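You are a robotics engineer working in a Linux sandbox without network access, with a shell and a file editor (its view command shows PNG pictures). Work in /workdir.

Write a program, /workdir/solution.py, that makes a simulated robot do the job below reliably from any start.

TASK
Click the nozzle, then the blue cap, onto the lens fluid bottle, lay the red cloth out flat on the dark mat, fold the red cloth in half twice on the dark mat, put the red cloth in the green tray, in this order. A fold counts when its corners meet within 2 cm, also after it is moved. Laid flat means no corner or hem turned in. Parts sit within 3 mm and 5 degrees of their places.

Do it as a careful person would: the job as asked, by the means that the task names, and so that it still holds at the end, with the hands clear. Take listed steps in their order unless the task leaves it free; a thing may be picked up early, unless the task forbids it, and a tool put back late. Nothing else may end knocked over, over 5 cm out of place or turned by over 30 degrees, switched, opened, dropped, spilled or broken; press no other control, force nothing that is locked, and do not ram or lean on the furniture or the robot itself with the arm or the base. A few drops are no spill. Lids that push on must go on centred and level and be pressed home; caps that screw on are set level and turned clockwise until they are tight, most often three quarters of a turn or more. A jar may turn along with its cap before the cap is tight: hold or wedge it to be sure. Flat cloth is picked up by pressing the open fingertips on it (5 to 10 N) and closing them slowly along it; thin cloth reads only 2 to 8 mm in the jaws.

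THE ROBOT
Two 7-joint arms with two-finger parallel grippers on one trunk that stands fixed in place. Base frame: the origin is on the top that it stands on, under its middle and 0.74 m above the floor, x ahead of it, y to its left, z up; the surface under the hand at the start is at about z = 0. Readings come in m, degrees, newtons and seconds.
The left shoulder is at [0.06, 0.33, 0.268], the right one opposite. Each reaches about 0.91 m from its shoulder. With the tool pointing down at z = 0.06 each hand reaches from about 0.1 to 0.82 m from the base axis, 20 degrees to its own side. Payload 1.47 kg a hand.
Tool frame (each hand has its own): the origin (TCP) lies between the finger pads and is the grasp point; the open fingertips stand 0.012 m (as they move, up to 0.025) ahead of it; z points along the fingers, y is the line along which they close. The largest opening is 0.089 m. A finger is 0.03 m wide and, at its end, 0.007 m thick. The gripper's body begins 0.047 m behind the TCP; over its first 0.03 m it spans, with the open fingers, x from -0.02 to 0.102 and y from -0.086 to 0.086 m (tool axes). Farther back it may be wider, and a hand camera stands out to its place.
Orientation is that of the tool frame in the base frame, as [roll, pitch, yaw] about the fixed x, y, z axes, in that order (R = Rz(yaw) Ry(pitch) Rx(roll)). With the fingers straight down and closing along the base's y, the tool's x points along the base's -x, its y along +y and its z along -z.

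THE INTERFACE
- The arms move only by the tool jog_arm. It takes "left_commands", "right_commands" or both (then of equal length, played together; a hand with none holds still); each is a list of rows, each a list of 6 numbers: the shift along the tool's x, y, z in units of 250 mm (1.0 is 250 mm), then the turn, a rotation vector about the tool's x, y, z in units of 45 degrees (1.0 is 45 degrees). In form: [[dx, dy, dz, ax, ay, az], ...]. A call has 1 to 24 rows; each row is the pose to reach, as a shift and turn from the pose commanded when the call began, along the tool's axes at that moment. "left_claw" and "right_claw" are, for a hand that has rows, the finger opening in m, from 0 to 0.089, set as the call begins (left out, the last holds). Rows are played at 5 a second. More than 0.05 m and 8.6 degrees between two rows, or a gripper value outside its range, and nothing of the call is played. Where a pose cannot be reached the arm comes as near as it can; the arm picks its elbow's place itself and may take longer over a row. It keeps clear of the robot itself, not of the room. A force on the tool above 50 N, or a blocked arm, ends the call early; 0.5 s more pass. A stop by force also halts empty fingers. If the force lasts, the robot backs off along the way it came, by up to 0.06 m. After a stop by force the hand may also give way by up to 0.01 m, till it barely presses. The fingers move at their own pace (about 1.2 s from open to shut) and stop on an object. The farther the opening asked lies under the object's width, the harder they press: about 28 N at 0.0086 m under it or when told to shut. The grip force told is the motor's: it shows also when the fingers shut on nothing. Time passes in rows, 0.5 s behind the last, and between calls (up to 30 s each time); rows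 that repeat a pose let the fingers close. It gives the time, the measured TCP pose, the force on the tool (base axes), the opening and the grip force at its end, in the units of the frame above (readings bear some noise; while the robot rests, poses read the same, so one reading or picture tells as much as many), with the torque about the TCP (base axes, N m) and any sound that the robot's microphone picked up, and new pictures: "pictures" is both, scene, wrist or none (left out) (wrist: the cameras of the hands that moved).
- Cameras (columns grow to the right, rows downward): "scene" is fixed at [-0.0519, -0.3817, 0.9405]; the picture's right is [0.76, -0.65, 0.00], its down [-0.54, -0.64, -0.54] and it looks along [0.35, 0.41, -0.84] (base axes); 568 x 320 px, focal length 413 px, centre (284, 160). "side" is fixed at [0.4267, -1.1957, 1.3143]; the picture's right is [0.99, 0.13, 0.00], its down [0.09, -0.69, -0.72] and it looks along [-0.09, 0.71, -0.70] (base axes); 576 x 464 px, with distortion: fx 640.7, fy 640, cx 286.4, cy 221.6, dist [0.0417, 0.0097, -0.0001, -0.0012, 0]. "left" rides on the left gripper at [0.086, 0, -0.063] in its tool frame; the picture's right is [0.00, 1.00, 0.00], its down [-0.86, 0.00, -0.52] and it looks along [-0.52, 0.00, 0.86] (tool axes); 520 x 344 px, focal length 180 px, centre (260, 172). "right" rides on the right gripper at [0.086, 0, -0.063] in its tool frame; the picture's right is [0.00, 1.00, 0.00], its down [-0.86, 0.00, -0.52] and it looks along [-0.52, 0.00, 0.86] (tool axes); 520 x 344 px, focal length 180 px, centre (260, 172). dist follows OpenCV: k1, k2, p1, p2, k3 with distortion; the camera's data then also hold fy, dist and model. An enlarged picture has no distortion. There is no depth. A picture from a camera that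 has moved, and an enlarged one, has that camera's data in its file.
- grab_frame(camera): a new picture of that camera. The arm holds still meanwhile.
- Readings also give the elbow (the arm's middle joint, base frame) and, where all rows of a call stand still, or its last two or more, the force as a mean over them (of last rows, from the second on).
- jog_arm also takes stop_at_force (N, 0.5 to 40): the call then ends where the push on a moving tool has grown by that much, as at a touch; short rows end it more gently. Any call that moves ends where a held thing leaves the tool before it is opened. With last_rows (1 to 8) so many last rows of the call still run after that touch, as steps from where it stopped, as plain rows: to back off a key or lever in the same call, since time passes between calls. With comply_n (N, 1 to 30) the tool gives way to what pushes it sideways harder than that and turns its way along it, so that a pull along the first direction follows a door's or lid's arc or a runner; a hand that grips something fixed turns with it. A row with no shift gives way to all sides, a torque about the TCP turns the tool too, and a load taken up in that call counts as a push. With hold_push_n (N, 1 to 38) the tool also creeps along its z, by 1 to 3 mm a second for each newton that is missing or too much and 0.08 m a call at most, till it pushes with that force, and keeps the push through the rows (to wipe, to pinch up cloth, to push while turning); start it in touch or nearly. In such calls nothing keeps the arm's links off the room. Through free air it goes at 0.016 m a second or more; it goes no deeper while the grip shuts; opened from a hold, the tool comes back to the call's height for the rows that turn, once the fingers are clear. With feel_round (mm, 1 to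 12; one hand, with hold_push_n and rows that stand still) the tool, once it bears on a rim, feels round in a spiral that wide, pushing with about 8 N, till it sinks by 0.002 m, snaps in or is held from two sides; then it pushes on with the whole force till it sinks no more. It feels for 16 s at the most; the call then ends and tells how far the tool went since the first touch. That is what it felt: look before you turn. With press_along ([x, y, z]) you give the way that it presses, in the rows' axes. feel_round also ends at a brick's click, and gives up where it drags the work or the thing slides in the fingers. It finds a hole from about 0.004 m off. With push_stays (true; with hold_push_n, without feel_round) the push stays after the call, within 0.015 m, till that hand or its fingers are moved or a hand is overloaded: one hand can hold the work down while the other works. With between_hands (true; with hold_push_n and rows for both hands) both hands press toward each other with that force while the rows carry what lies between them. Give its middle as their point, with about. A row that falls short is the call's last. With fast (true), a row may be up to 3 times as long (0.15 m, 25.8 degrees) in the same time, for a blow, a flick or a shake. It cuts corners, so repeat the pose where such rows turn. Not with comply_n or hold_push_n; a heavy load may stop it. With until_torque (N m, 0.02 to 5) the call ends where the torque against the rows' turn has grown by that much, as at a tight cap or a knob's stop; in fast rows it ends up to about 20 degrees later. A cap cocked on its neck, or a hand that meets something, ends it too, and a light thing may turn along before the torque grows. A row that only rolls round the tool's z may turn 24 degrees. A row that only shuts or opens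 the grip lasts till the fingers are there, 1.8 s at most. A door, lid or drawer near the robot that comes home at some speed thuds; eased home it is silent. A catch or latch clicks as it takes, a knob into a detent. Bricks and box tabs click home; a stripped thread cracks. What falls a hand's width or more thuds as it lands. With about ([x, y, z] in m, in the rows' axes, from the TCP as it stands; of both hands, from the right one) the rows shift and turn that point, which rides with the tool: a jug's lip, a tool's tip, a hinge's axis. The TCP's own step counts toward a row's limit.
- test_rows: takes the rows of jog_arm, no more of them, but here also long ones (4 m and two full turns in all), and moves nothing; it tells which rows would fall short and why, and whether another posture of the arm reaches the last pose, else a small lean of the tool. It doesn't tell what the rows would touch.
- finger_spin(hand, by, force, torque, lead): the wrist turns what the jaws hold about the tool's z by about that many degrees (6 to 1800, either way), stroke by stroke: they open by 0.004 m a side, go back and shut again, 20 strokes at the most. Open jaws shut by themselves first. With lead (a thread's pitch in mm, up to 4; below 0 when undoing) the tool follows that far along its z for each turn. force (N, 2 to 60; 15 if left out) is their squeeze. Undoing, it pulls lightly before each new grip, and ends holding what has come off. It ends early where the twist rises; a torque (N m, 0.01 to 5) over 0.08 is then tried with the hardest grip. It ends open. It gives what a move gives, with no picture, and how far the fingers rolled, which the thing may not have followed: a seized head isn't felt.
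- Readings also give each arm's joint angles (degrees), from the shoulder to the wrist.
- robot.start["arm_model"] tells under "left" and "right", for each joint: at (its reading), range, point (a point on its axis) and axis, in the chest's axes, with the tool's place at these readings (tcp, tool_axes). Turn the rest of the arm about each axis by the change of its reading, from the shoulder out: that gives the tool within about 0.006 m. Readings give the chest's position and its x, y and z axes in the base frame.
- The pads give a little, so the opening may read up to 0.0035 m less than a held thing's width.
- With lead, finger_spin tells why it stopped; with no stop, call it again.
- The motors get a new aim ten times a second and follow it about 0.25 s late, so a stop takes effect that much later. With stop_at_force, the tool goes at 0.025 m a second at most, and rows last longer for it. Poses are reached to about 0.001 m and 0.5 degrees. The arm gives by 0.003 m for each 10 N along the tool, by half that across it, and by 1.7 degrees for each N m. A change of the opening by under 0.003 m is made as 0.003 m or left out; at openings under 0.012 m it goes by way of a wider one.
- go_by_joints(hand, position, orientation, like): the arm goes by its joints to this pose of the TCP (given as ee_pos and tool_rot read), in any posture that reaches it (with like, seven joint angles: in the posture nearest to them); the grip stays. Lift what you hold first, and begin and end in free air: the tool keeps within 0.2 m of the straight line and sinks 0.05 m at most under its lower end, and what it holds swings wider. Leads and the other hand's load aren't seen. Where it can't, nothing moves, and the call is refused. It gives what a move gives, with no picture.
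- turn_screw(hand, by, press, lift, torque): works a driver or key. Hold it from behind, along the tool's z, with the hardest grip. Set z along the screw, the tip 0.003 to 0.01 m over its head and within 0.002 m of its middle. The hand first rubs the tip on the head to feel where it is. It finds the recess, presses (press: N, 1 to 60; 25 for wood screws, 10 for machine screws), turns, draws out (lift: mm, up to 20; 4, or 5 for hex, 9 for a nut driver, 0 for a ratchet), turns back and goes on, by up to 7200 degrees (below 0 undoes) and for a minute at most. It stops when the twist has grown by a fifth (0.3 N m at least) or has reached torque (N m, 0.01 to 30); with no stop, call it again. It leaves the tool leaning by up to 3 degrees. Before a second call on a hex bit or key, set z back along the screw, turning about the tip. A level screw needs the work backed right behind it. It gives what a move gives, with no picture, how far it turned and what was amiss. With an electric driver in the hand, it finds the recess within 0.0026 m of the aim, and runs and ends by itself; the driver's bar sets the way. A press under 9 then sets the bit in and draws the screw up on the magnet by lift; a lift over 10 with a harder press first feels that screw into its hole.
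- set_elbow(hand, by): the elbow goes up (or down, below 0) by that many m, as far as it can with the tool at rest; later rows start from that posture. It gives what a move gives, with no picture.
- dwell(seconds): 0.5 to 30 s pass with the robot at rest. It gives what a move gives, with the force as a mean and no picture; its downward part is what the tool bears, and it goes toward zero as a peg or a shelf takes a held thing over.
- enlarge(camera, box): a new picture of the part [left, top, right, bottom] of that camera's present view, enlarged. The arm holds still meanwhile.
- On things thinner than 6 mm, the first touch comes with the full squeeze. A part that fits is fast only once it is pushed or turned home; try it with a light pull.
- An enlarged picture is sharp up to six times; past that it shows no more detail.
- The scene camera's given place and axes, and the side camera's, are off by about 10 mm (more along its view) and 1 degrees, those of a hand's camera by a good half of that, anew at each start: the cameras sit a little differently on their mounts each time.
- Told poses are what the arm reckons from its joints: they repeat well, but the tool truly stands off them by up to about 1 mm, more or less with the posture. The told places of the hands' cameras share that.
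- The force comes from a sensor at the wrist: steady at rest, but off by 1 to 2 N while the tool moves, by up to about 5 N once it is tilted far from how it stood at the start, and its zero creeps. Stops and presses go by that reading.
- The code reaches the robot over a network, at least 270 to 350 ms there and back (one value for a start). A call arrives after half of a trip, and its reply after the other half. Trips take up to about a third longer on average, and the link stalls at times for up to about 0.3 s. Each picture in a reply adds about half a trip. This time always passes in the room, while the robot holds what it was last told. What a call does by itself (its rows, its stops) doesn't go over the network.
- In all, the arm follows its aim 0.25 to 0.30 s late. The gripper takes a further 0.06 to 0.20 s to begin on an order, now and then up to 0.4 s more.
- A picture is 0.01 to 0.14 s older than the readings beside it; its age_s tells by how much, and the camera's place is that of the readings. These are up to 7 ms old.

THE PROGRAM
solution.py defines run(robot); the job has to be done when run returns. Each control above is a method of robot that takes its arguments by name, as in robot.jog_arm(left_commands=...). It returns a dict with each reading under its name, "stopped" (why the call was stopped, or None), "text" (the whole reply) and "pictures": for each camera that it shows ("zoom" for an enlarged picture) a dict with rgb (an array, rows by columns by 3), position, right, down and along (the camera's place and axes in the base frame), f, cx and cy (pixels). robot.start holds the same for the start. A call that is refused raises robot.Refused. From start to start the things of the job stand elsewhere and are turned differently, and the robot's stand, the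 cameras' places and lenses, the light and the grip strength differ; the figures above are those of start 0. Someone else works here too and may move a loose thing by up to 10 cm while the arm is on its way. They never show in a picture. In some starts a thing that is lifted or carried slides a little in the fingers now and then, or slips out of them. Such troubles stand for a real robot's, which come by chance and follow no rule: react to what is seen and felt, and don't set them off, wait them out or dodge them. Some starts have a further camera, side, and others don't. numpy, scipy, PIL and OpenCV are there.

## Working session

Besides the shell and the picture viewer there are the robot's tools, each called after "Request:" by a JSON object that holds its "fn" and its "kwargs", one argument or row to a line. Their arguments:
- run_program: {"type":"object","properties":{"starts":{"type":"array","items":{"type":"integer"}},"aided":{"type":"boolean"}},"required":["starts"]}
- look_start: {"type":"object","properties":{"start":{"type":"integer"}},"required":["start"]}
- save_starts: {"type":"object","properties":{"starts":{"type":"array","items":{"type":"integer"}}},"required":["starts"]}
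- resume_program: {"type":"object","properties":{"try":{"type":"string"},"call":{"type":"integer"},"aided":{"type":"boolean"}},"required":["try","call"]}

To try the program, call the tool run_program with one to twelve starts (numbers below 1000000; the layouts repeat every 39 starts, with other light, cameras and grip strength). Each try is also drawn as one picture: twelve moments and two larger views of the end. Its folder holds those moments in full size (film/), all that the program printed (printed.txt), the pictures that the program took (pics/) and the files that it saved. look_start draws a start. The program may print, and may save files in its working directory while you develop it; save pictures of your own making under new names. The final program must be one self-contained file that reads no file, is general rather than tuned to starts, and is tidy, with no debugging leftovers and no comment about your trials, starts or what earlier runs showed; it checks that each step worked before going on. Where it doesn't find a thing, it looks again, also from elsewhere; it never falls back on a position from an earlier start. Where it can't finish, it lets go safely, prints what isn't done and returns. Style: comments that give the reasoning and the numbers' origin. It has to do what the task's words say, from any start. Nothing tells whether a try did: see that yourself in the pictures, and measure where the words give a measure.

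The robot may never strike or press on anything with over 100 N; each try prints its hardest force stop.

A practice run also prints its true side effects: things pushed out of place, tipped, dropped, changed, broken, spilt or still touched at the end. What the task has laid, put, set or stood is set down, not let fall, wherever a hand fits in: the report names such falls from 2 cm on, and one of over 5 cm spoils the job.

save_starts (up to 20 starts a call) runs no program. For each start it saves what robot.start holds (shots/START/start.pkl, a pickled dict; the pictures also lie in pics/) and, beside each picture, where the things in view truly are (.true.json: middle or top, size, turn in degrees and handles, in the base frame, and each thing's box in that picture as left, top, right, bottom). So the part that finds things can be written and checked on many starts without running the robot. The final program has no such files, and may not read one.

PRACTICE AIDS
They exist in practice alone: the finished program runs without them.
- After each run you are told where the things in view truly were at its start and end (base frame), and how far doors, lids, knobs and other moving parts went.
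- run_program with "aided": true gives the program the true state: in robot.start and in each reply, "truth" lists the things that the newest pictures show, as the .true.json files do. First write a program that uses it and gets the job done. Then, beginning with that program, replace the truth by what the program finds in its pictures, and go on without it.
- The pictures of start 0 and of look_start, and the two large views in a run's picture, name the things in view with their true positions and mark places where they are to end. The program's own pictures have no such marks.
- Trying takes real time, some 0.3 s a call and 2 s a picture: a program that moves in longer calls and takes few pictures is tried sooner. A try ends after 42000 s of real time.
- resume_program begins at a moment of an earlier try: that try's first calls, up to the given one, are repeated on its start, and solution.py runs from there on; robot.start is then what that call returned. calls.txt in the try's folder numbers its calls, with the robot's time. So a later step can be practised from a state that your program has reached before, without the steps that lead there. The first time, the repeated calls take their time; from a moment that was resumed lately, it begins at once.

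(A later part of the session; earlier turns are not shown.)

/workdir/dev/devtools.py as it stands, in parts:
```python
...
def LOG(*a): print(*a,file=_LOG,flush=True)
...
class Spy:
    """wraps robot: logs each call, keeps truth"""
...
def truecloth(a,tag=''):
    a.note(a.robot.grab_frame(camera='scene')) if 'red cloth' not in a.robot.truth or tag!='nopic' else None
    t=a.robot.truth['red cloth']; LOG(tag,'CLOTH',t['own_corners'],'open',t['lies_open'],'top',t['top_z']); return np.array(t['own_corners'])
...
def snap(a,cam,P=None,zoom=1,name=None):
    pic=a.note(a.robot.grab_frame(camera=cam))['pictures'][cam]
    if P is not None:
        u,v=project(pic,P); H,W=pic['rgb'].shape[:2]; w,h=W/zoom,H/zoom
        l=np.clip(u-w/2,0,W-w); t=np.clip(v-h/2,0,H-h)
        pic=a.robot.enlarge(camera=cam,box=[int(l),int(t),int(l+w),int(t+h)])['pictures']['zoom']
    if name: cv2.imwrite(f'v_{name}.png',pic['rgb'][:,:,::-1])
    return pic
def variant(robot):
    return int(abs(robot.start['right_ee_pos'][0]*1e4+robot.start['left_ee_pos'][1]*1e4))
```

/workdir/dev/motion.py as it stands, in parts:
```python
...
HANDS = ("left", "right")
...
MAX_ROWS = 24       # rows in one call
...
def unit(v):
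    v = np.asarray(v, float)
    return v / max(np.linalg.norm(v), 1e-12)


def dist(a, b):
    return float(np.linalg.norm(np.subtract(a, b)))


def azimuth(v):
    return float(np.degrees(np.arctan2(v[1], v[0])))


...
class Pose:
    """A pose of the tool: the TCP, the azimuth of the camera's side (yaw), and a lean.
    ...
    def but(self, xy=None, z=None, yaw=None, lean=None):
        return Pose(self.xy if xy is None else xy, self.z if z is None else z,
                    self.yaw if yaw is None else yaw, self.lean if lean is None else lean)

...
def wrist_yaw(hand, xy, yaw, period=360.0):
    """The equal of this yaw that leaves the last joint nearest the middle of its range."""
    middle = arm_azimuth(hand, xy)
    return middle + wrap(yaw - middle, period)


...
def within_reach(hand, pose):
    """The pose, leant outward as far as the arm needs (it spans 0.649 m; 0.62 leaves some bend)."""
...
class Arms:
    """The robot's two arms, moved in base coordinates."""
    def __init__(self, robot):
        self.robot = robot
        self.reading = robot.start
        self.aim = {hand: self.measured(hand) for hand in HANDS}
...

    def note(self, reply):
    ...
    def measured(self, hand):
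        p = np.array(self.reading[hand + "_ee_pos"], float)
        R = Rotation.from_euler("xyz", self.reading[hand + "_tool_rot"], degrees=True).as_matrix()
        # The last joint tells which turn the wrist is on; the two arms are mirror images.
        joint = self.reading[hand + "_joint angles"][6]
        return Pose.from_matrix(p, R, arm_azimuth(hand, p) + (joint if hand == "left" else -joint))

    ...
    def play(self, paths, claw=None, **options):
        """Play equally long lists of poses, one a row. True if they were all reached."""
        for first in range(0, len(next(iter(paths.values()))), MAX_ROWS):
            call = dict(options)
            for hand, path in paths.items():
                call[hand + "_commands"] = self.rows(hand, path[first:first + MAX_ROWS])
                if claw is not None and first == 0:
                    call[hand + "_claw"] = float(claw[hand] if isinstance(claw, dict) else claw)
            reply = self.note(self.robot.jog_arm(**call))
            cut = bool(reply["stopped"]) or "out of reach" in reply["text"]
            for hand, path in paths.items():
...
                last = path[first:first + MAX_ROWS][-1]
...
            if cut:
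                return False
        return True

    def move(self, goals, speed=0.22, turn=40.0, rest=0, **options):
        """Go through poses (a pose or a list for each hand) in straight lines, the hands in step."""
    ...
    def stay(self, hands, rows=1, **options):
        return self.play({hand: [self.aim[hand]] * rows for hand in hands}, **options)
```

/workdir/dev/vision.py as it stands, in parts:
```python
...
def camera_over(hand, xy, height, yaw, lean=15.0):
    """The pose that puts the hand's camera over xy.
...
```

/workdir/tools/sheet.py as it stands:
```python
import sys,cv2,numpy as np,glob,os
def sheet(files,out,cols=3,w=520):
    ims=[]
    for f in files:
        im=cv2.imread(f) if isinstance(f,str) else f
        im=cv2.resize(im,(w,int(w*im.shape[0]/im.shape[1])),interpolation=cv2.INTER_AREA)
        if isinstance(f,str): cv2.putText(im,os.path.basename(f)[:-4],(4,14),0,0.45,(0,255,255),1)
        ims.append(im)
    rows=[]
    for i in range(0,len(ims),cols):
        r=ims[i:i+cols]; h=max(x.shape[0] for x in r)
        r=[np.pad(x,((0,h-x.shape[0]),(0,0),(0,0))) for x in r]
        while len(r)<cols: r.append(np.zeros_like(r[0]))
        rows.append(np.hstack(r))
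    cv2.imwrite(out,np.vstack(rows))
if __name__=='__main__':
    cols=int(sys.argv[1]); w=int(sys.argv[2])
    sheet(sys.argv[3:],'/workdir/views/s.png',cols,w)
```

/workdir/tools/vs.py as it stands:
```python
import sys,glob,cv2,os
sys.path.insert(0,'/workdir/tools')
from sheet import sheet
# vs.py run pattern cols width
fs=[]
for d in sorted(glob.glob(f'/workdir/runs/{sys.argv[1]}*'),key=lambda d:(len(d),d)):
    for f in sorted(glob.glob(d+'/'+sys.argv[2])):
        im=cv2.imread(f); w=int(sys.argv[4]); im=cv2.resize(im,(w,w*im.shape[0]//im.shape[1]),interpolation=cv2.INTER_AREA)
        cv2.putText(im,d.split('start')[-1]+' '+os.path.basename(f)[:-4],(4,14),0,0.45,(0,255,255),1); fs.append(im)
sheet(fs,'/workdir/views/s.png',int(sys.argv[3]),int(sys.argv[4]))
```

View /workdir/views/s.png

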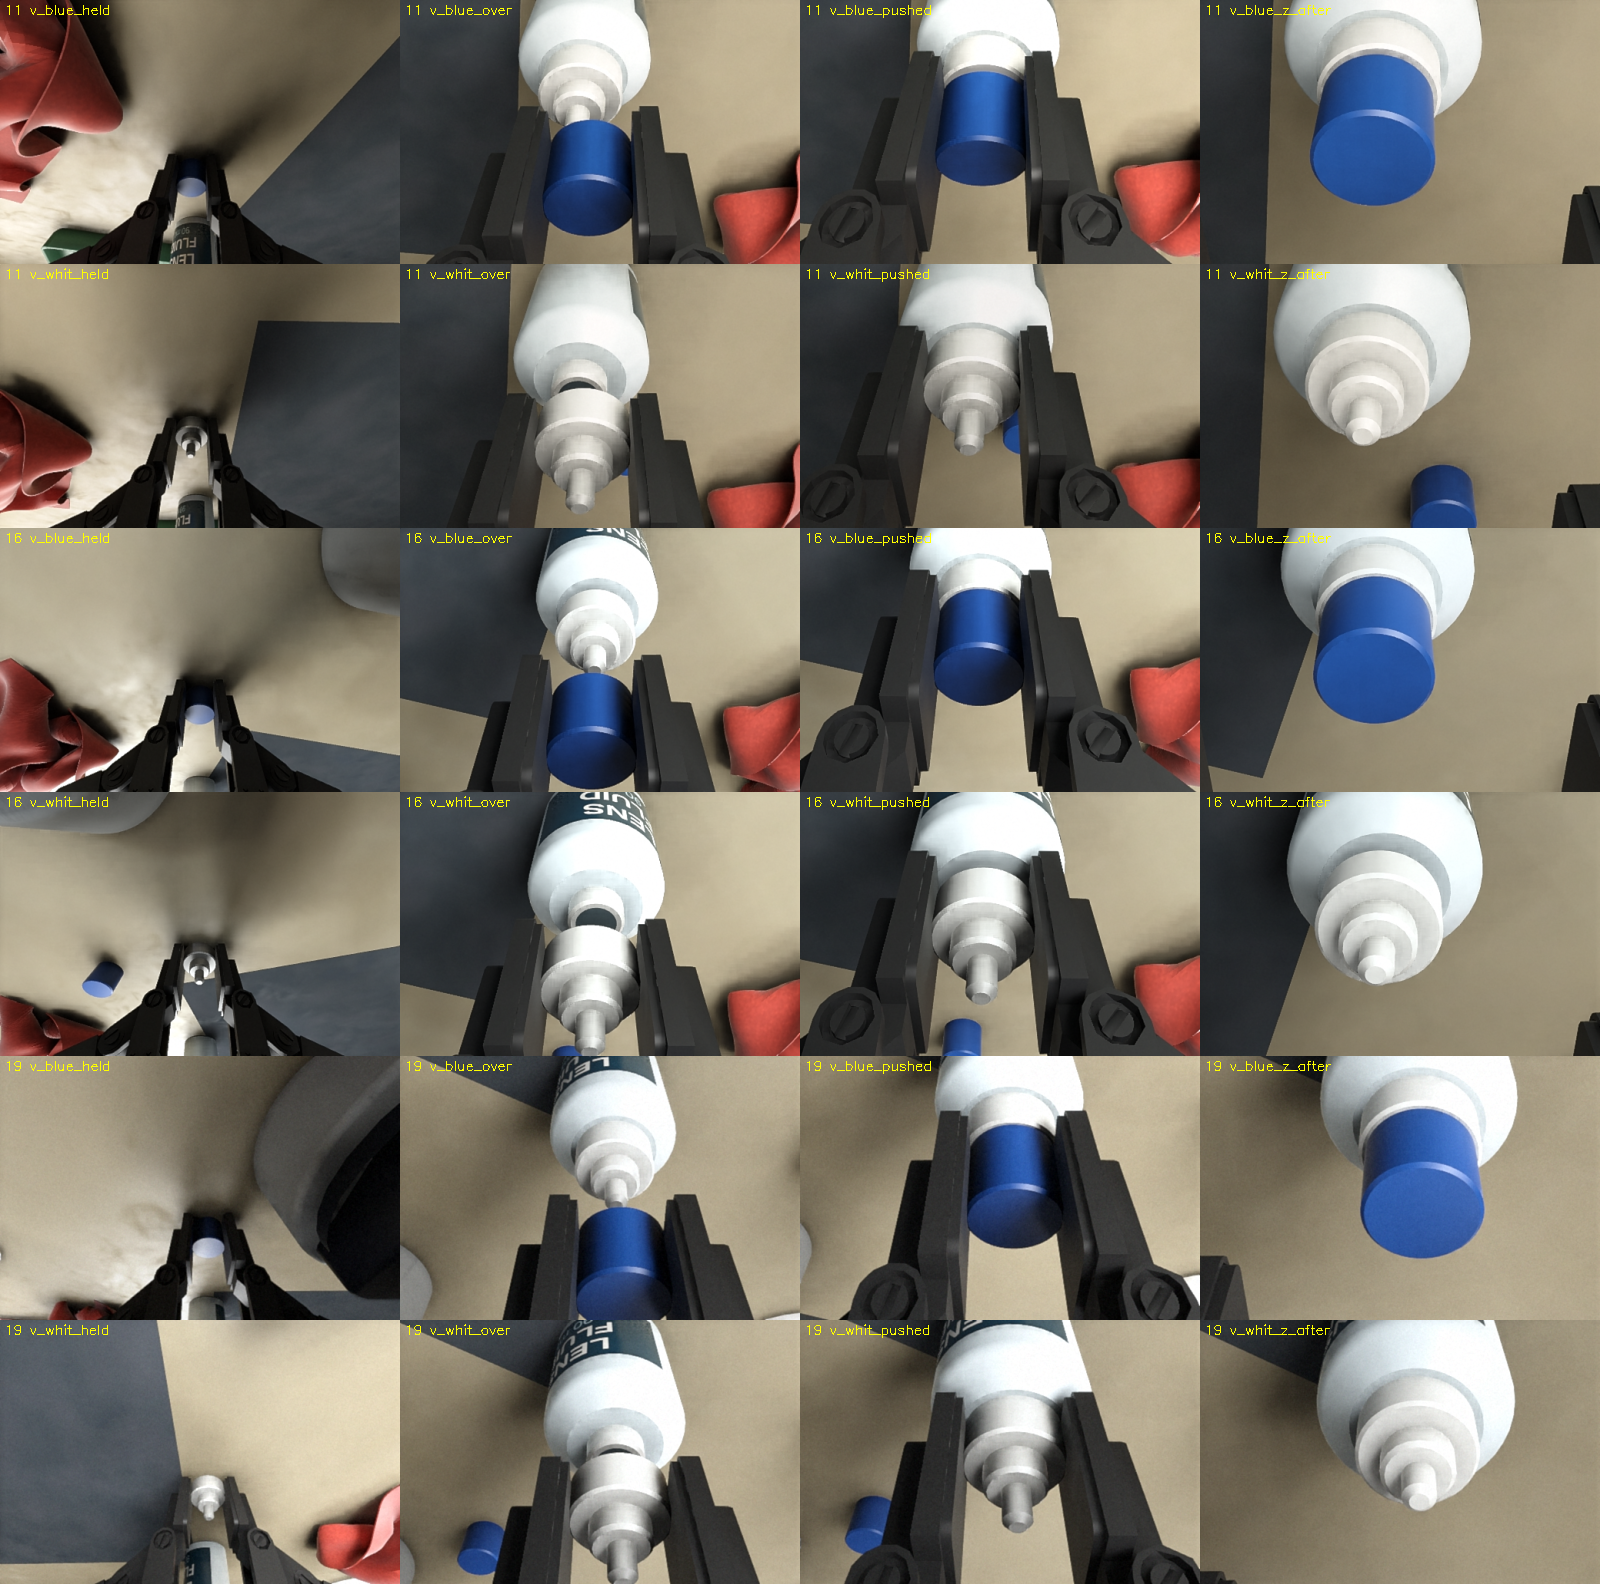

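```bash
cd /workdir
python3 - <<'E'
s=open('dev/motion.py').read()
s=s.replace('''        self.aim = {hand: self.measured(hand) for hand in HANDS}
''','''        self.aim = {hand: self.measured(hand) for hand in HANDS}
        self.pushed = set()
''')
s=s.replace('''                last = path[first:first + MAX_ROWS][-1]
                self.aim[hand] = self.measured(hand) if cut or "hold_push_n" in options else last
''','''                # A held push leaves the commanded pose deeper than the tool, by an untold amount;
                # the two agree again once the tool has been moved into free air.
                last = path[first:first + MAX_ROWS][-1]
                if "hold_push_n" in options:
                    self.pushed.add(hand)
                    last = self.measured(hand)
                elif hand in self.pushed and last.z > self.aim[hand].z + 0.01:
                    self.pushed.remove(hand)
                    last = self.measured(hand)
                self.aim[hand] = self.measured(hand) if cut else last
''')
open('dev/motion.py','w').write(s)
E
cat > dev/x4.py <<'E'
PARK={'left':Pose((0.25,0.50),0.30,-20),'right':Pose((0.30,-0.33),0.30,0)}
FAST=dict(speed=0.3,turn=80,fast=True,rest=2)
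def pinch(a,poses,opening=0.04,F=7):
    a.move({h:p.but(z=0.045) for h,p in poses.items()},claw=opening)
    for h,p in poses.items(): a.move({h:p.but(z=0.01)},speed=0.025,stop_at_force=3)
    a.stay(poses,2,claw=0.0,hold_push_n=F)
    a.move({h:a.aim[h].but(z=0.05) for h in poses},speed=0.1,rest=1)
def view(a,c,name,zoom=1.5,corners=()):
    a.move({'right':PARK['right'].but(xy=(0.35,-0.2),z=0.25),'left':camera_over('left',c,0.42,20)},**FAST)
    snap(a,'left',[*c,0],zoom,name); c=truecloth(a,'nopic'); LOG('^',name)
    for k in corners: snap(a,'left',c[k],6,f'{name}_c{k}')
    return c
def release(a,hs,press):
    if press:
        a.stay(hs,2,hold_push_n=press); a.stay(hs,2,claw=0.04,hold_push_n=press)
    else: a.stay(hs,claw=0.04)
    a.move({h:a.aim[h].but(z=0.12) for h in hs},speed=0.15,rest=1)
def grasp_at(c,k,j,mode,inset=0.017):
    """grasp near corner k of flat cloth c; j = partner corner"""
    e1=unit(c[j,:2]-c[k,:2]); o=[(k+1)%4,(k+3)%4]; o.remove(j); e2=unit(c[o[0],:2]-c[k,:2])
    if mode==0: return c[k,:2]+(e1+e2)*inset, azimuth(-e1-e2)       # ridge along diagonal
    if mode==1: return c[k,:2]+e1*0.015+e2*0.025, azimuth(-e1)      # ridge along carried hem
    return c[k,:2]+e1*0.025+e2*0.015, azimuth(-e2)                  # ridge along fold direction
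def run(robot):
    a=Arms(Spy(robot)); T=a.robot.truth; v=variant(robot); mode=v%3; press=(0,3)[(v//3)%2]; LOG('MODE',mode,'press',press)
    a.move(PARK,**FAST)
    c=truecloth(a); mid=np.array(T['red cloth']['centre'][:2]); M=np.array(T['dark mat']['top'][:2])
    P={}
    for h,k in (('left',3),('right',2)):
        u=unit(mid-c[k,:2]); g=c[k,:2]+u*0.024
        P[h]=within_reach(h,Pose(g,0.03,wrist_yaw(h,g,azimuth(u),180))).but(z=0.14); LOG(h,P[h].p,P[h].yaw,P[h].lean)
    a.move({'right':P['right']}); a.move({'left':[P['left'].but(xy=(0.45,0.1),z=0.25),P['left']]})
    pinch(a,P)
    C=M+(0,-0.04); x0=C[0]-0.16
    def pair(x,y,z,w=0.24): return {h:within_reach(h,Pose((x,y+s*w/2),z,s*45)) for h,s in (('left',1),('right',-1))}
    a.move({h:within_reach(h,a.aim[h].but(z=0.3)) for h in HANDS})
    a.move(pair(0.33,-0.15,0.44,0.2)); a.move(pair(x0+0.05,C[1],0.44,0.2))
    a.move(pair(x0,C[1],0.36,0.2),rest=2)
    a.move(pair(x0,C[1],0.36,0.27),speed=0.02,stop_at_force=3)
    w=dist(a.aim['left'].xy,a.aim['right'].xy)-0.004; LOG('taut',w); a.move(pair(x0,C[1],0.36,w),rest=4)
    truecloth(a,'hang'); snap(a,'scene',name='0hang')
    path=[pair(x,C[1],z,w) for x,z in ((x0,0.30),(x0+0.08,0.2),(x0+0.2,0.09),(x0+0.27,0.04),(x0+0.285,0.029))]
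    a.move({h:[p[h] for p in path] for h in HANDS},speed=0.15)
    release(a,HANDS,press)
    c=view(a,C,'1flat',corners=(2,3))
    # fold 1: far edge to near edge
    far=np.argsort(-c[:,0])[:2]; far=far[np.argsort(-c[far,1])]; G={}; D={}
    for h,k,j in (('left',far[0],far[1]),('right',far[1],far[0])):
        g,yaw=grasp_at(c,k,j,mode); G[h]=Pose(g,0.1,wrist_yaw(h,g,yaw))
        o=[(k+1)%4,(k+3)%4]; o.remove(j); e=unit(c[o[0],:2]-c[k,:2]); D[h]=g+e*(dist(c[o[0],:2],c[k,:2])-2*((g-c[k,:2])@e))
    a.move(G); pinch(a,G)
    a.move({h:[within_reach(h,G[h].but(xy=G[h].xy+(D[h]-G[h].xy)*t,z=z)) for t,z in ((0.2,0.08),(0.5,0.12),(0.8,0.085),(1,0.04),(1,0.031))] for h in HANDS},speed=0.12)
    release(a,HANDS,press)
    c=view(a,C,'2fold',corners=far)
    # layers test: pinch the middle of the stack and lift
    m=c[:,:2].mean(0)+(0.03,0); Q={'left':Pose(m,0.1,0)}; a.move(Q); pinch(a,Q); a.move({'left':a.aim['left'].but(z=0.25)},rest=3); truecloth(a,'layers'); snap(a,'scene',name='3layers')
E
cat dev/motion.py dev/vision.py dev/devtools.py dev/x4.py > solution.py
```

```text
(no output)
```

Request:
{"fn": "run_program", "kwargs": {
  "starts": [0,10,16,17,22,27,35,37],
  "aided": true
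}}

```text
start 0: the program ran to its end; ended at 102 s after 53 calls; force stops 0; side effects: wrap cloth is still touched; picture: runs/010_start0/film.png
truly, at the start (base frame, m): lens fluid bottle middle [0.31, -0.103, 0.037], turned -63.0 degrees; white dropper nozzle middle [0.166, -0.038, 0.014], turned 156.0 degrees; blue dropper cap middle [0.131, -0.139, 0.01], turned -75.0 degrees; red cloth middle [0.303, -0.249, 0.016], its own corners [[0.217, -0.185, 0.01], [0.269, -0.231, 0.001], [0.283, -0.377, 0.001], [0.428, -0.242, 0.001]], 31% lying open; dark mat top [0.405, 0.23, 0.0], turned 90.0 degrees; cloth tray top [0.554, -0.075, 0.004], turned -73.0 degrees; green tray middle [0.554, -0.075, 0.011], turned -73.0 degrees; pegged wooden platter middle [0.305, -0.57, 0.019], turned -90.0 degrees
truly, at the end (base frame, m): lens fluid bottle middle [0.31, -0.103, 0.037], turned -63.0 degrees; white dropper nozzle middle [0.166, -0.038, 0.014], turned 156.0 degrees; blue dropper cap middle [0.131, -0.139, 0.01], turned -75.0 degrees; red cloth middle [0.419, 0.06, 0.163], its own corners [[0.334, 0.075, 0.1], [0.365, 0.041, 0.174], [0.467, -0.01, 0.056], [0.379, 0.032, 0.156]], 13% lying open; dark mat top [0.405, 0.23, 0.0], turned 90.0 degrees; cloth tray top [0.556, -0.083, 0.004], turned -73.0 degrees; green tray middle [0.556, -0.083, 0.011], turned -73.0 degrees

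start 10: the program ran to its end; ended at 98 s after 51 calls; force stops 1, the hardest at 50 N; side effects: wrap cloth is still touched; picture: runs/010_start10/film.png
truly, at the start (base frame, m): lens fluid bottle middle [0.244, -0.098, 0.037], turned -67.0 degrees; white dropper nozzle middle [0.056, -0.167, 0.014], turned -65.0 degrees; blue dropper cap middle [0.172, -0.03, 0.01], turned 47.0 degrees; red cloth middle [0.238, -0.243, 0.017], its own corners [[0.153, -0.178, 0.005], [0.189, -0.248, 0.001], [0.229, -0.37, 0.001], [0.372, -0.255, 0.001]], 31% lying open; dark mat top [0.355, 0.23, 0.0], turned 90.0 degrees; cloth tray top [0.526, -0.136, 0.004], turned -94.0 degrees; pegged wooden platter middle [0.255, -0.57, 0.019], turned -90.0 degrees; iron carousel foot middle [0.265, -0.825, 0.042], turned -90.0 degrees; red spindle knob middle [0.07, -0.665, 0.01], turned 90.0 degrees; grey lens cup middle [0.07, -0.755, 0.011], turned 90.0 degrees; brass collar middle [0.07, -0.585, 0.004], turned 90.0 degrees; green tray middle [0.526, -0.136, 0.011], turned -94.0 degrees; nylon glide ring middle [0.07, -0.495, 0.006], turned 90.0 degrees; yellow-taped lens middle [0.265, -0.99, 0.024], turned -70.0 degrees; blue-taped lens middle [0.165, -0.99, 0.029], turned -80.0 degrees
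truly, at the end (base frame, m): lens fluid bottle middle [0.244, -0.098, 0.037], turned -67.0 degrees; white dropper nozzle middle [0.056, -0.167, 0.014], turned -65.0 degrees; blue dropper cap middle [0.172, -0.03, 0.01], turned 47.0 degrees; red cloth middle [0.298, 0.064, 0.104], its own corners [[0.243, 0.104, 0.005], [0.317, 0.041, 0.113], [0.329, 0.022, 0.177], [0.328, 0.048, 0.001]], 17% lying open; dark mat top [0.355, 0.23, 0.0], turned 90.0 degrees; cloth tray top [0.395, -0.115, 0.004], turned -105.0 degrees; green tray middle [0.395, -0.115, 0.011], turned -105.0 degrees

start 16: the program ran to its end; ended at 104 s after 51 calls; force stops 0; side effects: wrap cloth is still touched; picture: runs/010_start16/film.png
truly, at the start (base frame, m): lens fluid bottle middle [0.319, -0.033, 0.037], turned 82.0 degrees; white dropper nozzle middle [0.147, 0.013, 0.014], turned 63.0 degrees; blue dropper cap middle [0.145, -0.074, 0.01], turned -27.0 degrees; red cloth middle [0.266, -0.246, 0.015], its own corners [[0.185, -0.185, 0.005], [0.142, -0.219, 0.001], [0.256, -0.378, 0.001], [0.39, -0.297, 0.002]], 33% lying open; dark mat top [0.405, 0.23, 0.0], turned 90.0 degrees; cloth tray top [0.571, -0.143, 0.004], turned -63.0 degrees; green tray middle [0.571, -0.143, 0.011], turned -63.0 degrees; pegged wooden platter middle [0.305, -0.57, 0.019], turned -90.0 degrees
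truly, at the end (base frame, m): lens fluid bottle middle [0.319, -0.033, 0.037], turned 82.0 degrees; white dropper nozzle middle [0.147, 0.013, 0.014], turned 63.0 degrees; blue dropper cap middle [0.145, -0.074, 0.01], turned -27.0 degrees; red cloth middle [0.32, 0.216, 0.17], its own corners [[0.313, 0.245, 0.115], [0.371, 0.245, 0.06], [0.343, 0.169, 0.136], [0.33, 0.268, 0.176]], 14% lying open; dark mat top [0.405, 0.23, 0.0], turned 90.0 degrees; cloth tray top [0.571, -0.143, 0.004], turned -63.0 degrees; green tray middle [0.571, -0.143, 0.011], turned -63.0 degrees; folded green t-shirt middle [0.305, 0.601, 0.03], turned -89.0 degrees; pegged wooden platter middle [0.305, -0.57, 0.019], turned -90.0 degrees; nylon glide ring middle [0.12, -0.495, 0.006], turned 90.0 degrees

start 17: the program ran to its end; ended at 100 s after 53 calls; force stops 0; side effects: none; picture: runs/010_start17/film.png
truly, at the start (base frame, m): lens fluid bottle middle [0.287, -0.046, 0.037], turned -83.0 degrees; white dropper nozzle middle [0.144, -0.125, 0.014], turned 7.0 degrees; blue dropper cap middle [0.267, -0.127, 0.01], turned 111.0 degrees; red cloth middle [0.223, -0.238, 0.018], its own corners [[0.154, -0.159, 0.003], [0.141, -0.24, 0.001], [0.199, -0.38, 0.001], [0.337, -0.26, 0.002]], 30% lying open; dark mat top [0.355, 0.23, 0.0], turned 90.0 degrees; cloth tray top [0.506, -0.099, 0.004], turned -64.0 degrees; window handle middle [0.729, -0.493, 0.537], turned to 0.0 degrees (shut 0.0, open 90.0); green tray middle [0.506, -0.099, 0.011], turned -64.0 degrees; pegged wooden platter middle [0.255, -0.57, 0.019], turned -90.0 degrees
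truly, at the end (base frame, m): lens fluid bottle middle [0.287, -0.046, 0.037], turned -83.0 degrees; white dropper nozzle middle [0.144, -0.125, 0.014], turned 7.0 degrees; blue dropper cap middle [0.267, -0.127, 0.01], turned 111.0 degrees; red cloth middle [0.221, 0.26, 0.013], its own corners [[0.183, 0.274, 0.019], [0.152, 0.22, 0.001], [0.165, 0.318, 0.001], [0.366, 0.272, 0.001]], 27% lying open; dark mat top [0.355, 0.23, 0.0], turned 90.0 degrees; cloth tray top [0.506, -0.099, 0.004], turned -64.0 degrees; green tray middle [0.506, -0.099, 0.011], turned -64.0 degrees; folded green t-shirt middle [0.255, 0.601, 0.03], turned -89.0 degrees; folded orange t-shirt middle [0.261, 0.607, 0.01], turned -91.0 degrees
truly, parts that move: window handle turns from 0 (shut) to 90 (open) degrees: 0 at the start, 0 to 0 on the way, 0 at the end

start 22: the program ran to its end; ended at 96 s after 51 calls; force stops 0; side effects: wrap cloth is still touched; picture: runs/010_start22/film.png
truly, at the start (base frame, m): lens fluid bottle middle [0.323, -0.135, 0.037], turned 177.0 degrees; white dropper nozzle middle [0.348, -0.072, 0.014], turned -137.0 degrees; blue dropper cap middle [0.226, -0.105, 0.01], turned 157.0 degrees; red cloth middle [0.261, -0.256, 0.019], its own corners [[0.176, -0.188, 0.001], [0.228, -0.244, 0.001], [0.259, -0.371, 0.001], [0.386, -0.28, 0.001]], 28% lying open; dark mat top [0.405, 0.23, 0.0], turned 90.0 degrees; cloth tray top [0.514, -0.052, 0.004], turned -93.0 degrees; green tray middle [0.514, -0.052, 0.011], turned -93.0 degrees
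truly, at the end (base frame, m): lens fluid bottle middle [0.323, -0.135, 0.037], turned 177.0 degrees; white dropper nozzle middle [0.348, -0.072, 0.014], turned -137.0 degrees; blue dropper cap middle [0.226, -0.105, 0.01], turned 157.0 degrees; red cloth middle [0.334, 0.086, 0.157], its own corners [[0.324, 0.077, 0.118], [0.317, 0.052, 0.121], [0.354, 0.036, 0.21], [0.353, 0.065, 0.087]], 17% lying open; dark mat top [0.405, 0.23, 0.0], turned 90.0 degrees; cloth tray top [0.515, -0.054, 0.004], turned -92.0 degrees; green tray middle [0.515, -0.054, 0.011], turned -92.0 degrees; pegged wooden platter middle [0.305, -0.57, 0.019], turned -90.0 degrees; nylon glide ring middle [0.12, -0.495, 0.006], turned 90.0 degrees

start 27: the program ran to its end; ended at 106 s after 54 calls; force stops 0; side effects: wrap cloth is still touched; picture: runs/010_start27/film.png
truly, at the start (base frame, m): lens fluid bottle middle [0.23, -0.03, 0.037], turned -138.0 degrees; white dropper nozzle middle [0.295, -0.141, 0.014], turned 81.0 degrees; blue dropper cap middle [0.124, 0.036, 0.01], turned -167.0 degrees; red cloth middle [0.22, -0.261, 0.015], its own corners [[0.142, -0.203, 0.001], [0.155, -0.271, 0.001], [0.229, -0.391, 0.001], [0.336, -0.31, 0.002]], 27% lying open; dark mat top [0.355, 0.23, 0.0], turned 90.0 degrees; cloth tray top [0.497, -0.106, 0.004], turned -69.0 degrees; green tray middle [0.497, -0.106, 0.011], turned -69.0 degrees; pegged wooden platter middle [0.255, -0.57, 0.019], turned -90.0 degrees; window handle middle [0.729, -0.493, 0.537], turned to 0.0 degrees (shut 0.0, open 90.0)
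truly, at the end (base frame, m): lens fluid bottle middle [0.23, -0.03, 0.037], turned -138.0 degrees; white dropper nozzle middle [0.295, -0.141, 0.014], turned 81.0 degrees; blue dropper cap middle [0.124, 0.036, 0.01], turned -167.0 degrees; red cloth middle [0.318, 0.102, 0.16], its own corners [[0.29, 0.147, 0.001], [0.266, 0.095, 0.113], [0.378, 0.06, 0.143], [0.286, 0.095, 0.188]], 13% lying open; dark mat top [0.355, 0.23, 0.0], turned 90.0 degrees; cloth tray top [0.497, -0.106, 0.004], turned -69.0 degrees; green tray middle [0.497, -0.106, 0.011], turned -69.0 degrees
truly, parts that move: window handle turns from 0 (shut) to 90 (open) degrees: 0 at the start, 0 to 0 on the way, 0 at the end

start 35: the program ran to its end; ended at 101 s after 53 calls; force stops 0; side effects: wrap cloth is still touched; picture: runs/010_start35/film.png
truly, at the start (base frame, m): lens fluid bottle middle [0.37, -0.113, 0.037], turned -103.0 degrees; white dropper nozzle middle [0.28, -0.042, 0.014], turned -37.0 degrees; blue dropper cap middle [0.242, -0.115, 0.01], turned -2.0 degrees; red cloth middle [0.271, -0.26, 0.018], its own corners [[0.191, -0.195, 0.001], [0.169, -0.27, 0.001], [0.256, -0.396, 0.001], [0.376, -0.234, 0.001]], 31% lying open; dark mat top [0.405, 0.23, 0.0], turned 90.0 degrees; cloth tray top [0.572, -0.104, 0.004], turned -72.0 degrees; green tray middle [0.572, -0.104, 0.011], turned -72.0 degrees; pegged wooden platter middle [0.305, -0.57, 0.019], turned -90.0 degrees
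truly, at the end (base frame, m): lens fluid bottle middle [0.37, -0.113, 0.037], turned -103.0 degrees; white dropper nozzle middle [0.28, -0.042, 0.014], turned -37.0 degrees; blue dropper cap middle [0.242, -0.115, 0.01], turned -2.0 degrees; red cloth middle [0.378, 0.283, 0.135], its own corners [[0.371, 0.291, 0.088], [0.316, 0.319, 0.021], [0.411, 0.326, 0.029], [0.447, 0.238, 0.104]], 16% lying open; dark mat top [0.405, 0.23, 0.0], turned 90.0 degrees; cloth tray top [0.572, -0.104, 0.004], turned -72.0 degrees; green tray middle [0.572, -0.104, 0.011], turned -72.0 degrees; folded green t-shirt middle [0.305, 0.601, 0.03], turned -89.0 degrees; folded orange t-shirt middle [0.311, 0.607, 0.01], turned -91.0 degrees; nylon glide ring middle [0.12, -0.495, 0.006], turned 90.0 degrees

start 37: the program ran to its end; ended at 99 s after 53 calls; force stops 0; side effects: none; picture: runs/010_start37/film.png
truly, at the start (base frame, m): lens fluid bottle middle [0.319, -0.064, 0.037], turned 151.0 degrees; white dropper nozzle middle [0.175, -0.124, 0.014], turned 44.0 degrees; blue dropper cap middle [0.09, 0.076, 0.01], turned -45.0 degrees; red cloth middle [0.303, -0.249, 0.016], its own corners [[0.217, -0.185, 0.01], [0.269, -0.231, 0.001], [0.283, -0.377, 0.001], [0.428, -0.242, 0.001]], 31% lying open; dark mat top [0.405, 0.23, 0.0], turned 90.0 degrees; cloth tray top [0.599, -0.119, 0.004], turned -83.0 degrees; green tray middle [0.599, -0.119, 0.011], turned -83.0 degrees
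truly, at the end (base frame, m): lens fluid bottle middle [0.319, -0.064, 0.037], turned 151.0 degrees; white dropper nozzle middle [0.175, -0.124, 0.014], turned 44.0 degrees; blue dropper cap middle [0.09, 0.076, 0.01], turned -45.0 degrees; red cloth middle [0.366, 0.253, 0.009], its own corners [[0.329, 0.395, 0.018], [0.271, 0.221, 0.002], [0.282, 0.245, 0.001], [0.533, 0.312, 0.008]], 46% lying open; dark mat top [0.405, 0.23, 0.0], turned 90.0 degrees; cloth tray top [0.599, -0.119, 0.004], turned -83.0 degrees; folded green t-shirt middle [0.305, 0.601, 0.03], turned -89.0 degrees; folded orange t-shirt middle [0.311, 0.607, 0.01], turned -91.0 degrees; small yellow t-shirt middle [0.588, 0.62, 0.035], its own corners (two of the hem, then the upper outer ends) [[0.491, 0.599, 0.002], [0.581, 0.585, 0.001], [0.66, 0.55, 0.001], [0.554, 0.718, 0.001]], the middle of its top edge [0.686, 0.659, 0.008], 23% lying open; green tray middle [0.599, -0.119, 0.011], turned -83.0 degrees
```

```bash
cd /workdir; for s in 0 16 37; do echo == $s; cat runs/010_start$s/log.txt | sed -e 's/the force on the tool changed.*//; s/jog_arm//; s/real[0-9]*//' | cut -c1-290 | head -28; done; python3 tools/vs.py 010 'v_1flat.png' 4 400
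```

```text
== 0
MODE 1 press 3
  #1  t3.6  {'fast': True} | l n14 [0.2498, 0.5003, 0.2995] F[0.2, 0.2, 0.0] w0.0889 g0.0 | r n14 [0.3002, -0.3301, 0.2998] F[-0.1, -0.2, -0.1] w0.0889 g0.1 
 CLOTH [[0.217, -0.185, 0.01], [0.269, -0.231, 0.001], [0.283, -0.377, 0.001], [0.428, -0.242, 0.001]] open 0.31 top 0.052
left [ 0.404  -0.2433  0.14  ] 3.2052159310134627 [0. 0.]
right [ 0.2867 -0.3533  0.14  ] 81.11934084947974 [0. 0.]
  #3  t7.2  {} | r n11 [0.2868, -0.3532, 0.1405] F[0.0, -0.3, 0.1] w0.0889 g0.1 
  #4  t12.1  {} | l n20 [0.4044, -0.2434, 0.1397] F[0.2, 0.2, 0.0] w0.0889 g0.3 
  #5  t14.1  {'left_claw': 0.04, 'right_claw': 0.04} | l n3 [0.4039, -0.2434, 0.045] F[0.2, 0.2, -0.1] w0.04 g0.0 | r n3 [0.287, -0.3537, 0.045] F[-0.2, -0.3, 0.0] w0.0396 g0.1 
  #6  t16.2  {'stop_at_force': 3} | l n7 [0.4042, -0.2442, 0.0255] F[0.2, 0.3, 1.0] w0.04 g0.0 stopped in row 6 (left hand): 
  #7  t18.3  {'stop_at_force': 3} | r n7 [0.2877, -0.3545, 0.0263] F[-0.9, -0.2, 2.7] w0.04 g0.0 stopped in row 6 (right hand): 
  #8  t24.3  {'hold_push_n': 7, 'left_claw': 0.0, 'right_claw': 0.0} | l n2 [0.4043, -0.245, 0.0259] F[0.2, 0.5, 7.2] w0.0025 g3.7 | r n2 [0.2882, -0.3542, 0.0276] F[0.2, 0.3, 6.2] w0.0014 g27.6 
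  #9  t25.8  {} | l n3 [0.403, -0.2438, 0.0441] F[0.1, 0.3, 0.1] w0.0025 g4.1 | r n3 [0.287, -0.3533, 0.0473] F[0.0, -0.3, -0.1] w0.0014 g28.0 
  #10  t28.1  {} | l n6 [0.4034, -0.243, 0.3003] F[-0.2, 0.1, -0.1] w0.0025 g3.2 | r n6 [0.287, -0.3543, 0.3006] F[0.0, -0.3, -0.3] w0.0014 g28.0 
  #11  t32.2  {} | l n16 [0.3323, -0.0518, 0.4383] F[0.1, -0.2, -0.1] w0.0 g23.1 | r n16 [0.3298, -0.2525, 0.4388] F[-0.2, -0.3, -0.3] w0.0014 g27.7 stopped in row 16 (left hand): the held thing left the tool; the commanded pose is now the measured one
  #12  t35.5  {} | l n8 [0.2956, 0.2894, 0.4405] F[0.0, 0.3, 0.2] w0.0 g22.8 | r n8 [0.295, 0.0899, 0.4407] F[0.1, -0.2, -0.2] w0.0014 g27.8 
  #13  t38.2  {} | l n5 [0.245, 0.2898, 0.3601] F[0.1, 0.1, 0.1] w0.0 g22.6 | r n5 [0.2448, 0.0905, 0.3601] F[0.1, -0.2, -0.5] w0.0014 g27.6 
  #14  t40.9  {'stop_at_force': 3} | l n9 [0.2444, 0.3248, 0.3598] F[0.1, 0.2, 0.0] w0.0 g22.6 | r n9 [0.2453, 0.0552, 0.3606] F[0.0, -0.3, -0.2] w0.0014 g28.1 
taut 0.266
  #15  t42.8  {} | l n5 [0.245, 0.323, 0.36] F[0.1, 0.2, 0.0] w0.0 g22.5 | r n5 [0.2451, 0.0567, 0.3605] F[0.0, -0.3, -0.4] w0.0014 g27.3 
hang CLOTH [[0.265, 0.049, 0.042], [0.24, 0.016, 0.111], [0.248, 0.076, 0.259], [0.273, 0.017, 0.154]] open 0.11 top 0.353
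  #18  t48.1  {} | l n17 [0.5307, 0.3231, 0.0294] F[-0.2, 0.1, -0.1] w0.0 g22.7 | r n17 [0.5312, 0.0595, 0.0335] F[-1.9, 0.1, 6.7] w0.0014 g27.9 
  #19  t49.4  {'hold_push_n': 3} | l n2 [0.5303, 0.3231, 0.0272] F[0.1, 0.4, -0.1] w0.0 g22.2 | r n2 [0.5309, 0.059, 0.0339] F[-0.8, 0.9, 3.6] w0.0014 g27.7 
  #20  t51.5  {'hold_push_n': 3, 'left_claw': 0.04, 'right_claw': 0.04} | l n2 [0.5304, 0.3227, 0.0242] F[0.4, 1.4, 2.5] w0.04 g0.6 | r n2 [0.5298, 0.0575, 0.0299] F[-0.1, 0.4, 1.3] w0.0396 g0.0 
  #21  t53.5  {} | l n5 [0.5303, 0.3229, 0.1186] F[0.4, 0.3, 0.4] w0.04 g0.1 | r n5 [0.5304, 0.057, 0.1193] F[0.0, -0.4, -0.1] w0.0396 g0.0 
  #22  t55.9  {'fast': True} | l n8 [0.3427, 0.1668, 0.3364] F[0.5, -0.4, -0.3] w0.04 g0.0 | r n8 [0.3491, -0.1988, 0.2513] F[0.1, -0.1, 0.0] w0.0396 g0.0 
nopic CLOTH [[0.316, 0.083, 0.003], [0.334, 0.068, 0.002], [0.466, 0.073, 0.023], [0.36, 0.041, 0.001]] open 0.28 top 0.034
^ 1flat
  #29  t64.2  {} | l n24 [0.4125, 0.0878, 0.1384] F[-7.8, 14.2, 6.7] w0.04 g0.0 | r n24 [0.3593, 0.0098, 0.1214] F[7.6, -14.2, -6.1] w0.0396 g0.1 right hand out of reach, approached as far as the arm can: row 21 (row 21: the arm would meet the other arm; short by 0.004 m and 2.0 degrees)
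== 16
MODE 2 press 0
  #1  t3.6  {'fast': True} | l n14 [0.2501, 0.5004, 0.2998] F[-0.2, -0.2, -0.1] w0.0887 g0.1 | r n14 [0.2998, -0.3302, 0.2997] F[0.1, -0.2, 0.0] w0.0887 g0.0 
 CLOTH [[0.185, -0.185, 0.005], [0.142, -0.219, 0.001], [0.256, -0.378, 0.001], [0.39, -0.297, 0.002]] open 0.33 top 0.05
left [ 0.3678 -0.2879  0.14  ] -22.35689132929427 [0. 0.]
right [ 0.2578 -0.3541  0.14  ] -94.3323139831885 [0. 0.]
  #3  t7.4  {} | r n12 [0.2577, -0.3541, 0.1399] F[0.0, 0.0, 0.1] w0.0887 g0.1 
  #4  t12.6  {} | l n21 [0.3723, -0.2859, 0.1404] F[1.4, 15.9, 3.7] w0.088 g0.0 
  #5  t15.7  {'left_claw': 0.04, 'right_claw': 0.04} | l n3 [0.3676, -0.2881, 0.0451] F[-0.2, -0.2, -0.1] w0.0397 g0.1 | r n3 [0.2571, -0.3539, 0.0446] F[0.1, 0.0, -0.1] w0.0397 g0.0 
  #6  t17.8  {'stop_at_force': 3} | l n7 [0.3672, -0.2891, 0.0257] F[0.0, -0.2, 1.0] w0.0397 g0.4 stopped in row 6 (left hand): 
  #7  t19.8  {'stop_at_force': 3} | r n7 [0.2571, -0.3538, 0.0265] F[-0.3, -0.4, 1.2] w0.0397 g0.0 stopped in row 6 (right hand): 
  #8  t25.9  {'hold_push_n': 7, 'left_claw': 0.0, 'right_claw': 0.0} | l n2 [0.3678, -0.2908, 0.0262] F[-0.4, -0.3, 6.9] w0.0043 g2.8 | r n2 [0.2582, -0.3537, 0.0272] F[-0.6, -0.5, 7.1] w0.0019 g27.9 
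  #9  t27.4  {} | l n3 [0.367, -0.289, 0.0435] F[0.2, -0.1, -0.2] w0.0012 g27.1 | r n3 [0.2574, -0.3535, 0.0486] F[0.1, -0.2, -0.3] w0.0019 g27.8 
  #10  t30.3  {} | l n6 [0.3679, -0.2895, 0.2997] F[-0.1, 0.1, -0.1] w0.0012 g28.1 | r n6 [0.2571, -0.3539, 0.2996] F[0.1, 0.0, -0.3] w0.0019 g28.2 
  #11  t33.5  {} | l n11 [0.3238, -0.0617, 0.4417] F[-0.9, -26.7, -0.8] w0.0012 g27.7 | r n11 [0.3284, -0.2389, 0.4423] F[0.6, 26.5, 0.6] w0.0025 g27.2 
  #12  t36.0  {} | l n8 [0.2934, 0.281, 0.4409] F[-1.6, -20.0, -0.6] w0.0012 g27.6 | r n8 [0.2919, 0.098, 0.441] F[1.8, 20.1, 0.3] w0.0019 g27.7 
  #13  t37.9  {} | l n5 [0.2447, 0.282, 0.3606] F[-1.8, -22.3, -0.6] w0.0012 g27.6 | r n5 [0.2425, 0.0985, 0.3634] F[2.1, 22.4, 0.0] w0.0019 g27.6 
  #14  t39.3  {'stop_at_force': 3} | l n9 [0.2433, 0.2808, 0.3608] F[-0.9, -8.3, -0.1] w0.0012 g28.3 | r n9 [0.2412, 0.1019, 0.3652] F[0.9, 8.5, 0.0] w0.0019 g28.4 stopped in row 2 (left hand): 
taut 0.17491232489686115
  #15  t41.2  {} | l n5 [0.245, 0.2774, 0.3595] F[-0.5, -6.7, -0.4] w0.0012 g28.0 | r n5 [0.2452, 0.1017, 0.36] F[0.5, 6.6, 0.2] w0.0019 g27.9 
hang CLOTH [[0.204, 0.239, 0.058], [0.241, 0.113, 0.093], [0.262, 0.09, 0.265], [0.249, 0.282, 0.345]] open 0.13 top 0.348
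  #18  t46.6  {} | l n17 [0.5306, 0.28, 0.0297] F[-0.9, -8.0, 0.1] w0.0012 g28.0 | r n17 [0.5296, 0.1029, 0.0365] F[-1.1, 7.4, 8.7] w0.0019 g28.2 
  #19  t50.4  {'left_claw': 0.04, 'right_claw': 0.04} | l n1 [0.5303, 0.2788, 0.0318] F[0.1, 0.3, 0.1] w0.04 g0.0 | r n1 [0.5294, 0.1063, 0.038] F[0.1, -0.1, 0.0] w0.04 g0.1 
  #20  t52.3  {} | l n5 [0.5314, 0.285, 0.1214] F[0.2, 0.1, -0.3] w0.04 g0.1 | r n5 [0.5305, 0.0943, 0.1184] F[0.0, -0.1, 0.1] w0.04 g0.1 
  #21  t55.0  {'fast': True} | l n9 [0.3438, 0.1706, 0.3366] F[0.1, 0.0, -0.1] w0.04 g0.0 | r n9 [0.349, -0.206, 0.2521] F[-0.2, -0.1, 0.2] w0.04 g0.0 
nopic CLOTH [[0.27, 0.292, 0.001], [0.278, 0.102, 0.001], [0.491, 0.064, 0.003], [0.558, 0.291, 0.016]] open 0.72 top 0.037
^ 1flat
  #28  t61.3  {} | l n9 [0.5372, 0.2749, 0.1008] F[-0.2, -0.3, 0.0] w0.04 g0.2 | r n9 [0.4842, 0.0817, 0.0985] F[-0.2, -0.3, 0.1] w0.04 g0.1 
  #29  t62.6  {'left_claw': 0.04, 'right_claw': 0.04} | l n2 [0.5377, 0.2752, 0.0465] F[0.0, 0.0, -0.2] w0.04 g0.1 | r n2 [0.4838, 0.0815, 0.0437] F[-0.3, -0.1, 0.2] w0.04 g0.1 
== 37
MODE 0 press 3
  #1  t3.6  {'fast': True} | l n14 [0.2498, 0.4999, 0.3001] F[-0.2, 0.3, 0.3] w0.0887 g0.1 | r n14 [0.3001, -0.3307, 0.3001] F[-0.1, 0.0, 0.2] w0.0887 g0.1 
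 CLOTH [[0.217, -0.185, 0.01], [0.269, -0.231, 0.001], [0.283, -0.377, 0.001], [0.428, -0.242, 0.001]] open 0.31 top 0.052
left [ 0.404  -0.2433  0.14  ] 3.2052159310134627 [0. 0.]
right [ 0.2867 -0.3533  0.14  ] 81.11934084947974 [0. 0.]
  #3  t7.4  {} | r n11 [0.2863, -0.3539, 0.1395] F[0.0, -0.2, -0.5] w0.0887 g0.2 
  #4  t13.1  {} | l n20 [0.4055, -0.2434, 0.1414] F[0.0, -0.1, -0.2] w0.0887 g0.1 
  #5  t16.0  {'left_claw': 0.04, 'right_claw': 0.04} | l n3 [0.4046, -0.2436, 0.0445] F[-0.3, 0.1, 0.3] w0.0403 g0.1 | r n3 [0.2864, -0.3541, 0.0453] F[-0.2, -0.1, 0.1] w0.04 g0.1 
  #6  t18.2  {'stop_at_force': 3} | l n7 [0.4036, -0.2442, 0.0252] F[0.1, 0.3, 0.9] w0.0403 g0.2 stopped in row 6 (left hand): 
  #7  t20.3  {'stop_at_force': 3} | r n7 [0.2867, -0.3538, 0.0266] F[-0.6, -0.1, 1.7] w0.04 g0.0 stopped in row 6 (right hand): 
  #8  t22.5  {'hold_push_n': 7, 'left_claw': 0.0, 'right_claw': 0.0} | l n2 [0.4058, -0.2453, 0.0257] F[0.1, -0.2, 6.7] w0.002 g27.9 | r n2 [0.2877, -0.3548, 0.0287] F[1.0, 0.0, 5.8] w0.0016 g27.8 
  #9  t24.0  {} | l n3 [0.4042, -0.2437, 0.0442] F[-0.3, 0.0, 0.3] w0.002 g28.0 | r n3 [0.2867, -0.3543, 0.049] F[-0.1, 0.1, -0.2] w0.0016 g27.3 
  #10  t26.4  {} | l n6 [0.4042, -0.2435, 0.2996] F[-0.1, 0.1, 0.1] w0.002 g27.8 | r n6 [0.2863, -0.3547, 0.2993] F[-0.1, -0.2, -0.2] w0.0016 g27.6 
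  #11  t30.5  {} | l n16 [0.3272, -0.059, 0.4415] F[2.9, -25.4, -1.1] w0.002 g28.0 | r n16 [0.3284, -0.2376, 0.44] F[-3.1, 25.8, 0.4] w0.0036 g27.7 
  #12  t33.0  {} | l n8 [0.294, 0.2825, 0.4397] F[0.2, -19.9, -0.4] w0.002 g28.0 | r n8 [0.2909, 0.0972, 0.442] F[-0.8, 19.2, -0.1] w0.0023 g28.4 
  #13  t35.0  {} | l n5 [0.2449, 0.2842, 0.3594] F[0.5, -20.6, -0.4] w0.002 g27.3 | r n5 [0.2414, 0.0978, 0.363] F[-0.3, 20.0, -0.1] w0.0029 g28.0 
  #14  t36.4  {'stop_at_force': 3} | l n9 [0.2449, 0.2853, 0.3597] F[0.0, 0.1, -0.5] w0.002 g28.3 | r n9 [0.2415, 0.0971, 0.364] F[-0.2, -0.2, 0.0] w0.0 g22.9 stopped in row 2 (left hand): 
taut 0.1842307095029926
  #15  t38.3  {} | l n5 [0.2451, 0.2817, 0.3597] F[0.1, 0.1, -0.1] w0.002 g27.9 | r n5 [0.2446, 0.0974, 0.36] F[0.0, -0.2, 0.0] w0.0 g22.7 
hang CLOTH [[0.185, 0.234, 0.132], [0.251, 0.232, 0.001], [0.235, 0.263, 0.075], [0.252, 0.3, 0.324]] open 0.16 top 0.353
  #18  t43.8  {} | l n17 [0.5312, 0.2857, 0.03] F[0.0, 0.0, 0.4] w0.002 g27.7 | r n17 [0.5296, 0.0973, 0.0285] F[0.0, 0.1, 0.0] w0.0 g22.5 
  #19  t45.2  {'hold_push_n': 3} | l n2 [0.531, 0.2856, 0.0277] F[-0.3, -0.1, 0.8] w0.002 g27.7 | r n2 [0.5289, 0.0971, 0.0255] F[0.0, 0.0, -0.1] w0.0 g23.1 
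  #20  t47.3  {'hold_push_n': 3, 'left_claw': 0.04, 'right_claw': 0.04} | l n2 [0.5311, 0.2856, 0.0253] F[-0.3, 0.1, -0.1] w0.04 g0.1 | r n2 [0.5297, 0.0977, 0.0236] F[0.5, 0.2, 3.6] w0.04 g0.1 
  #21  t49.2  {} | l n5 [0.5307, 0.2856, 0.1201] F[-0.5, 0.4, -0.1] w0.04 g0.1 | r n5 [0.5292, 0.0972, 0.1188] F[0.0, -0.4, 0.1] w0.04 g0.1 
  #22  t52.0  {'fast': True} | l n9 [0.3419, 0.1683, 0.3366] F[-0.2, 0.2, -0.2] w0.04 g0.1 | r n9 [0.351, -0.2003, 0.2501] F[0.1, 0.1, 0.1] w0.04 g0.1 
nopic CLOTH [[0.329, 0.4, 0.005], [0.269, 0.22, 0.002], [0.283, 0.245, 0.001], [0.533, 0.31, 0.011]] open 0.47 top 0.037
^ 1flat
  #29  t59.5  {} | l n14 [0.3395, 0.363, 0.117] F[-0.2, 0.1, -0.2] w0.04 g0.1 | r n14 [0.4815, 0.2497, 0.117] F[-0.1, -0.5, -0.1] w0.04 g0.1 right hand out of reach, approached as far as the arm can: row 13 (row 13: the arm is stretched; short by 0.028 m and 0.0 degrees)
```

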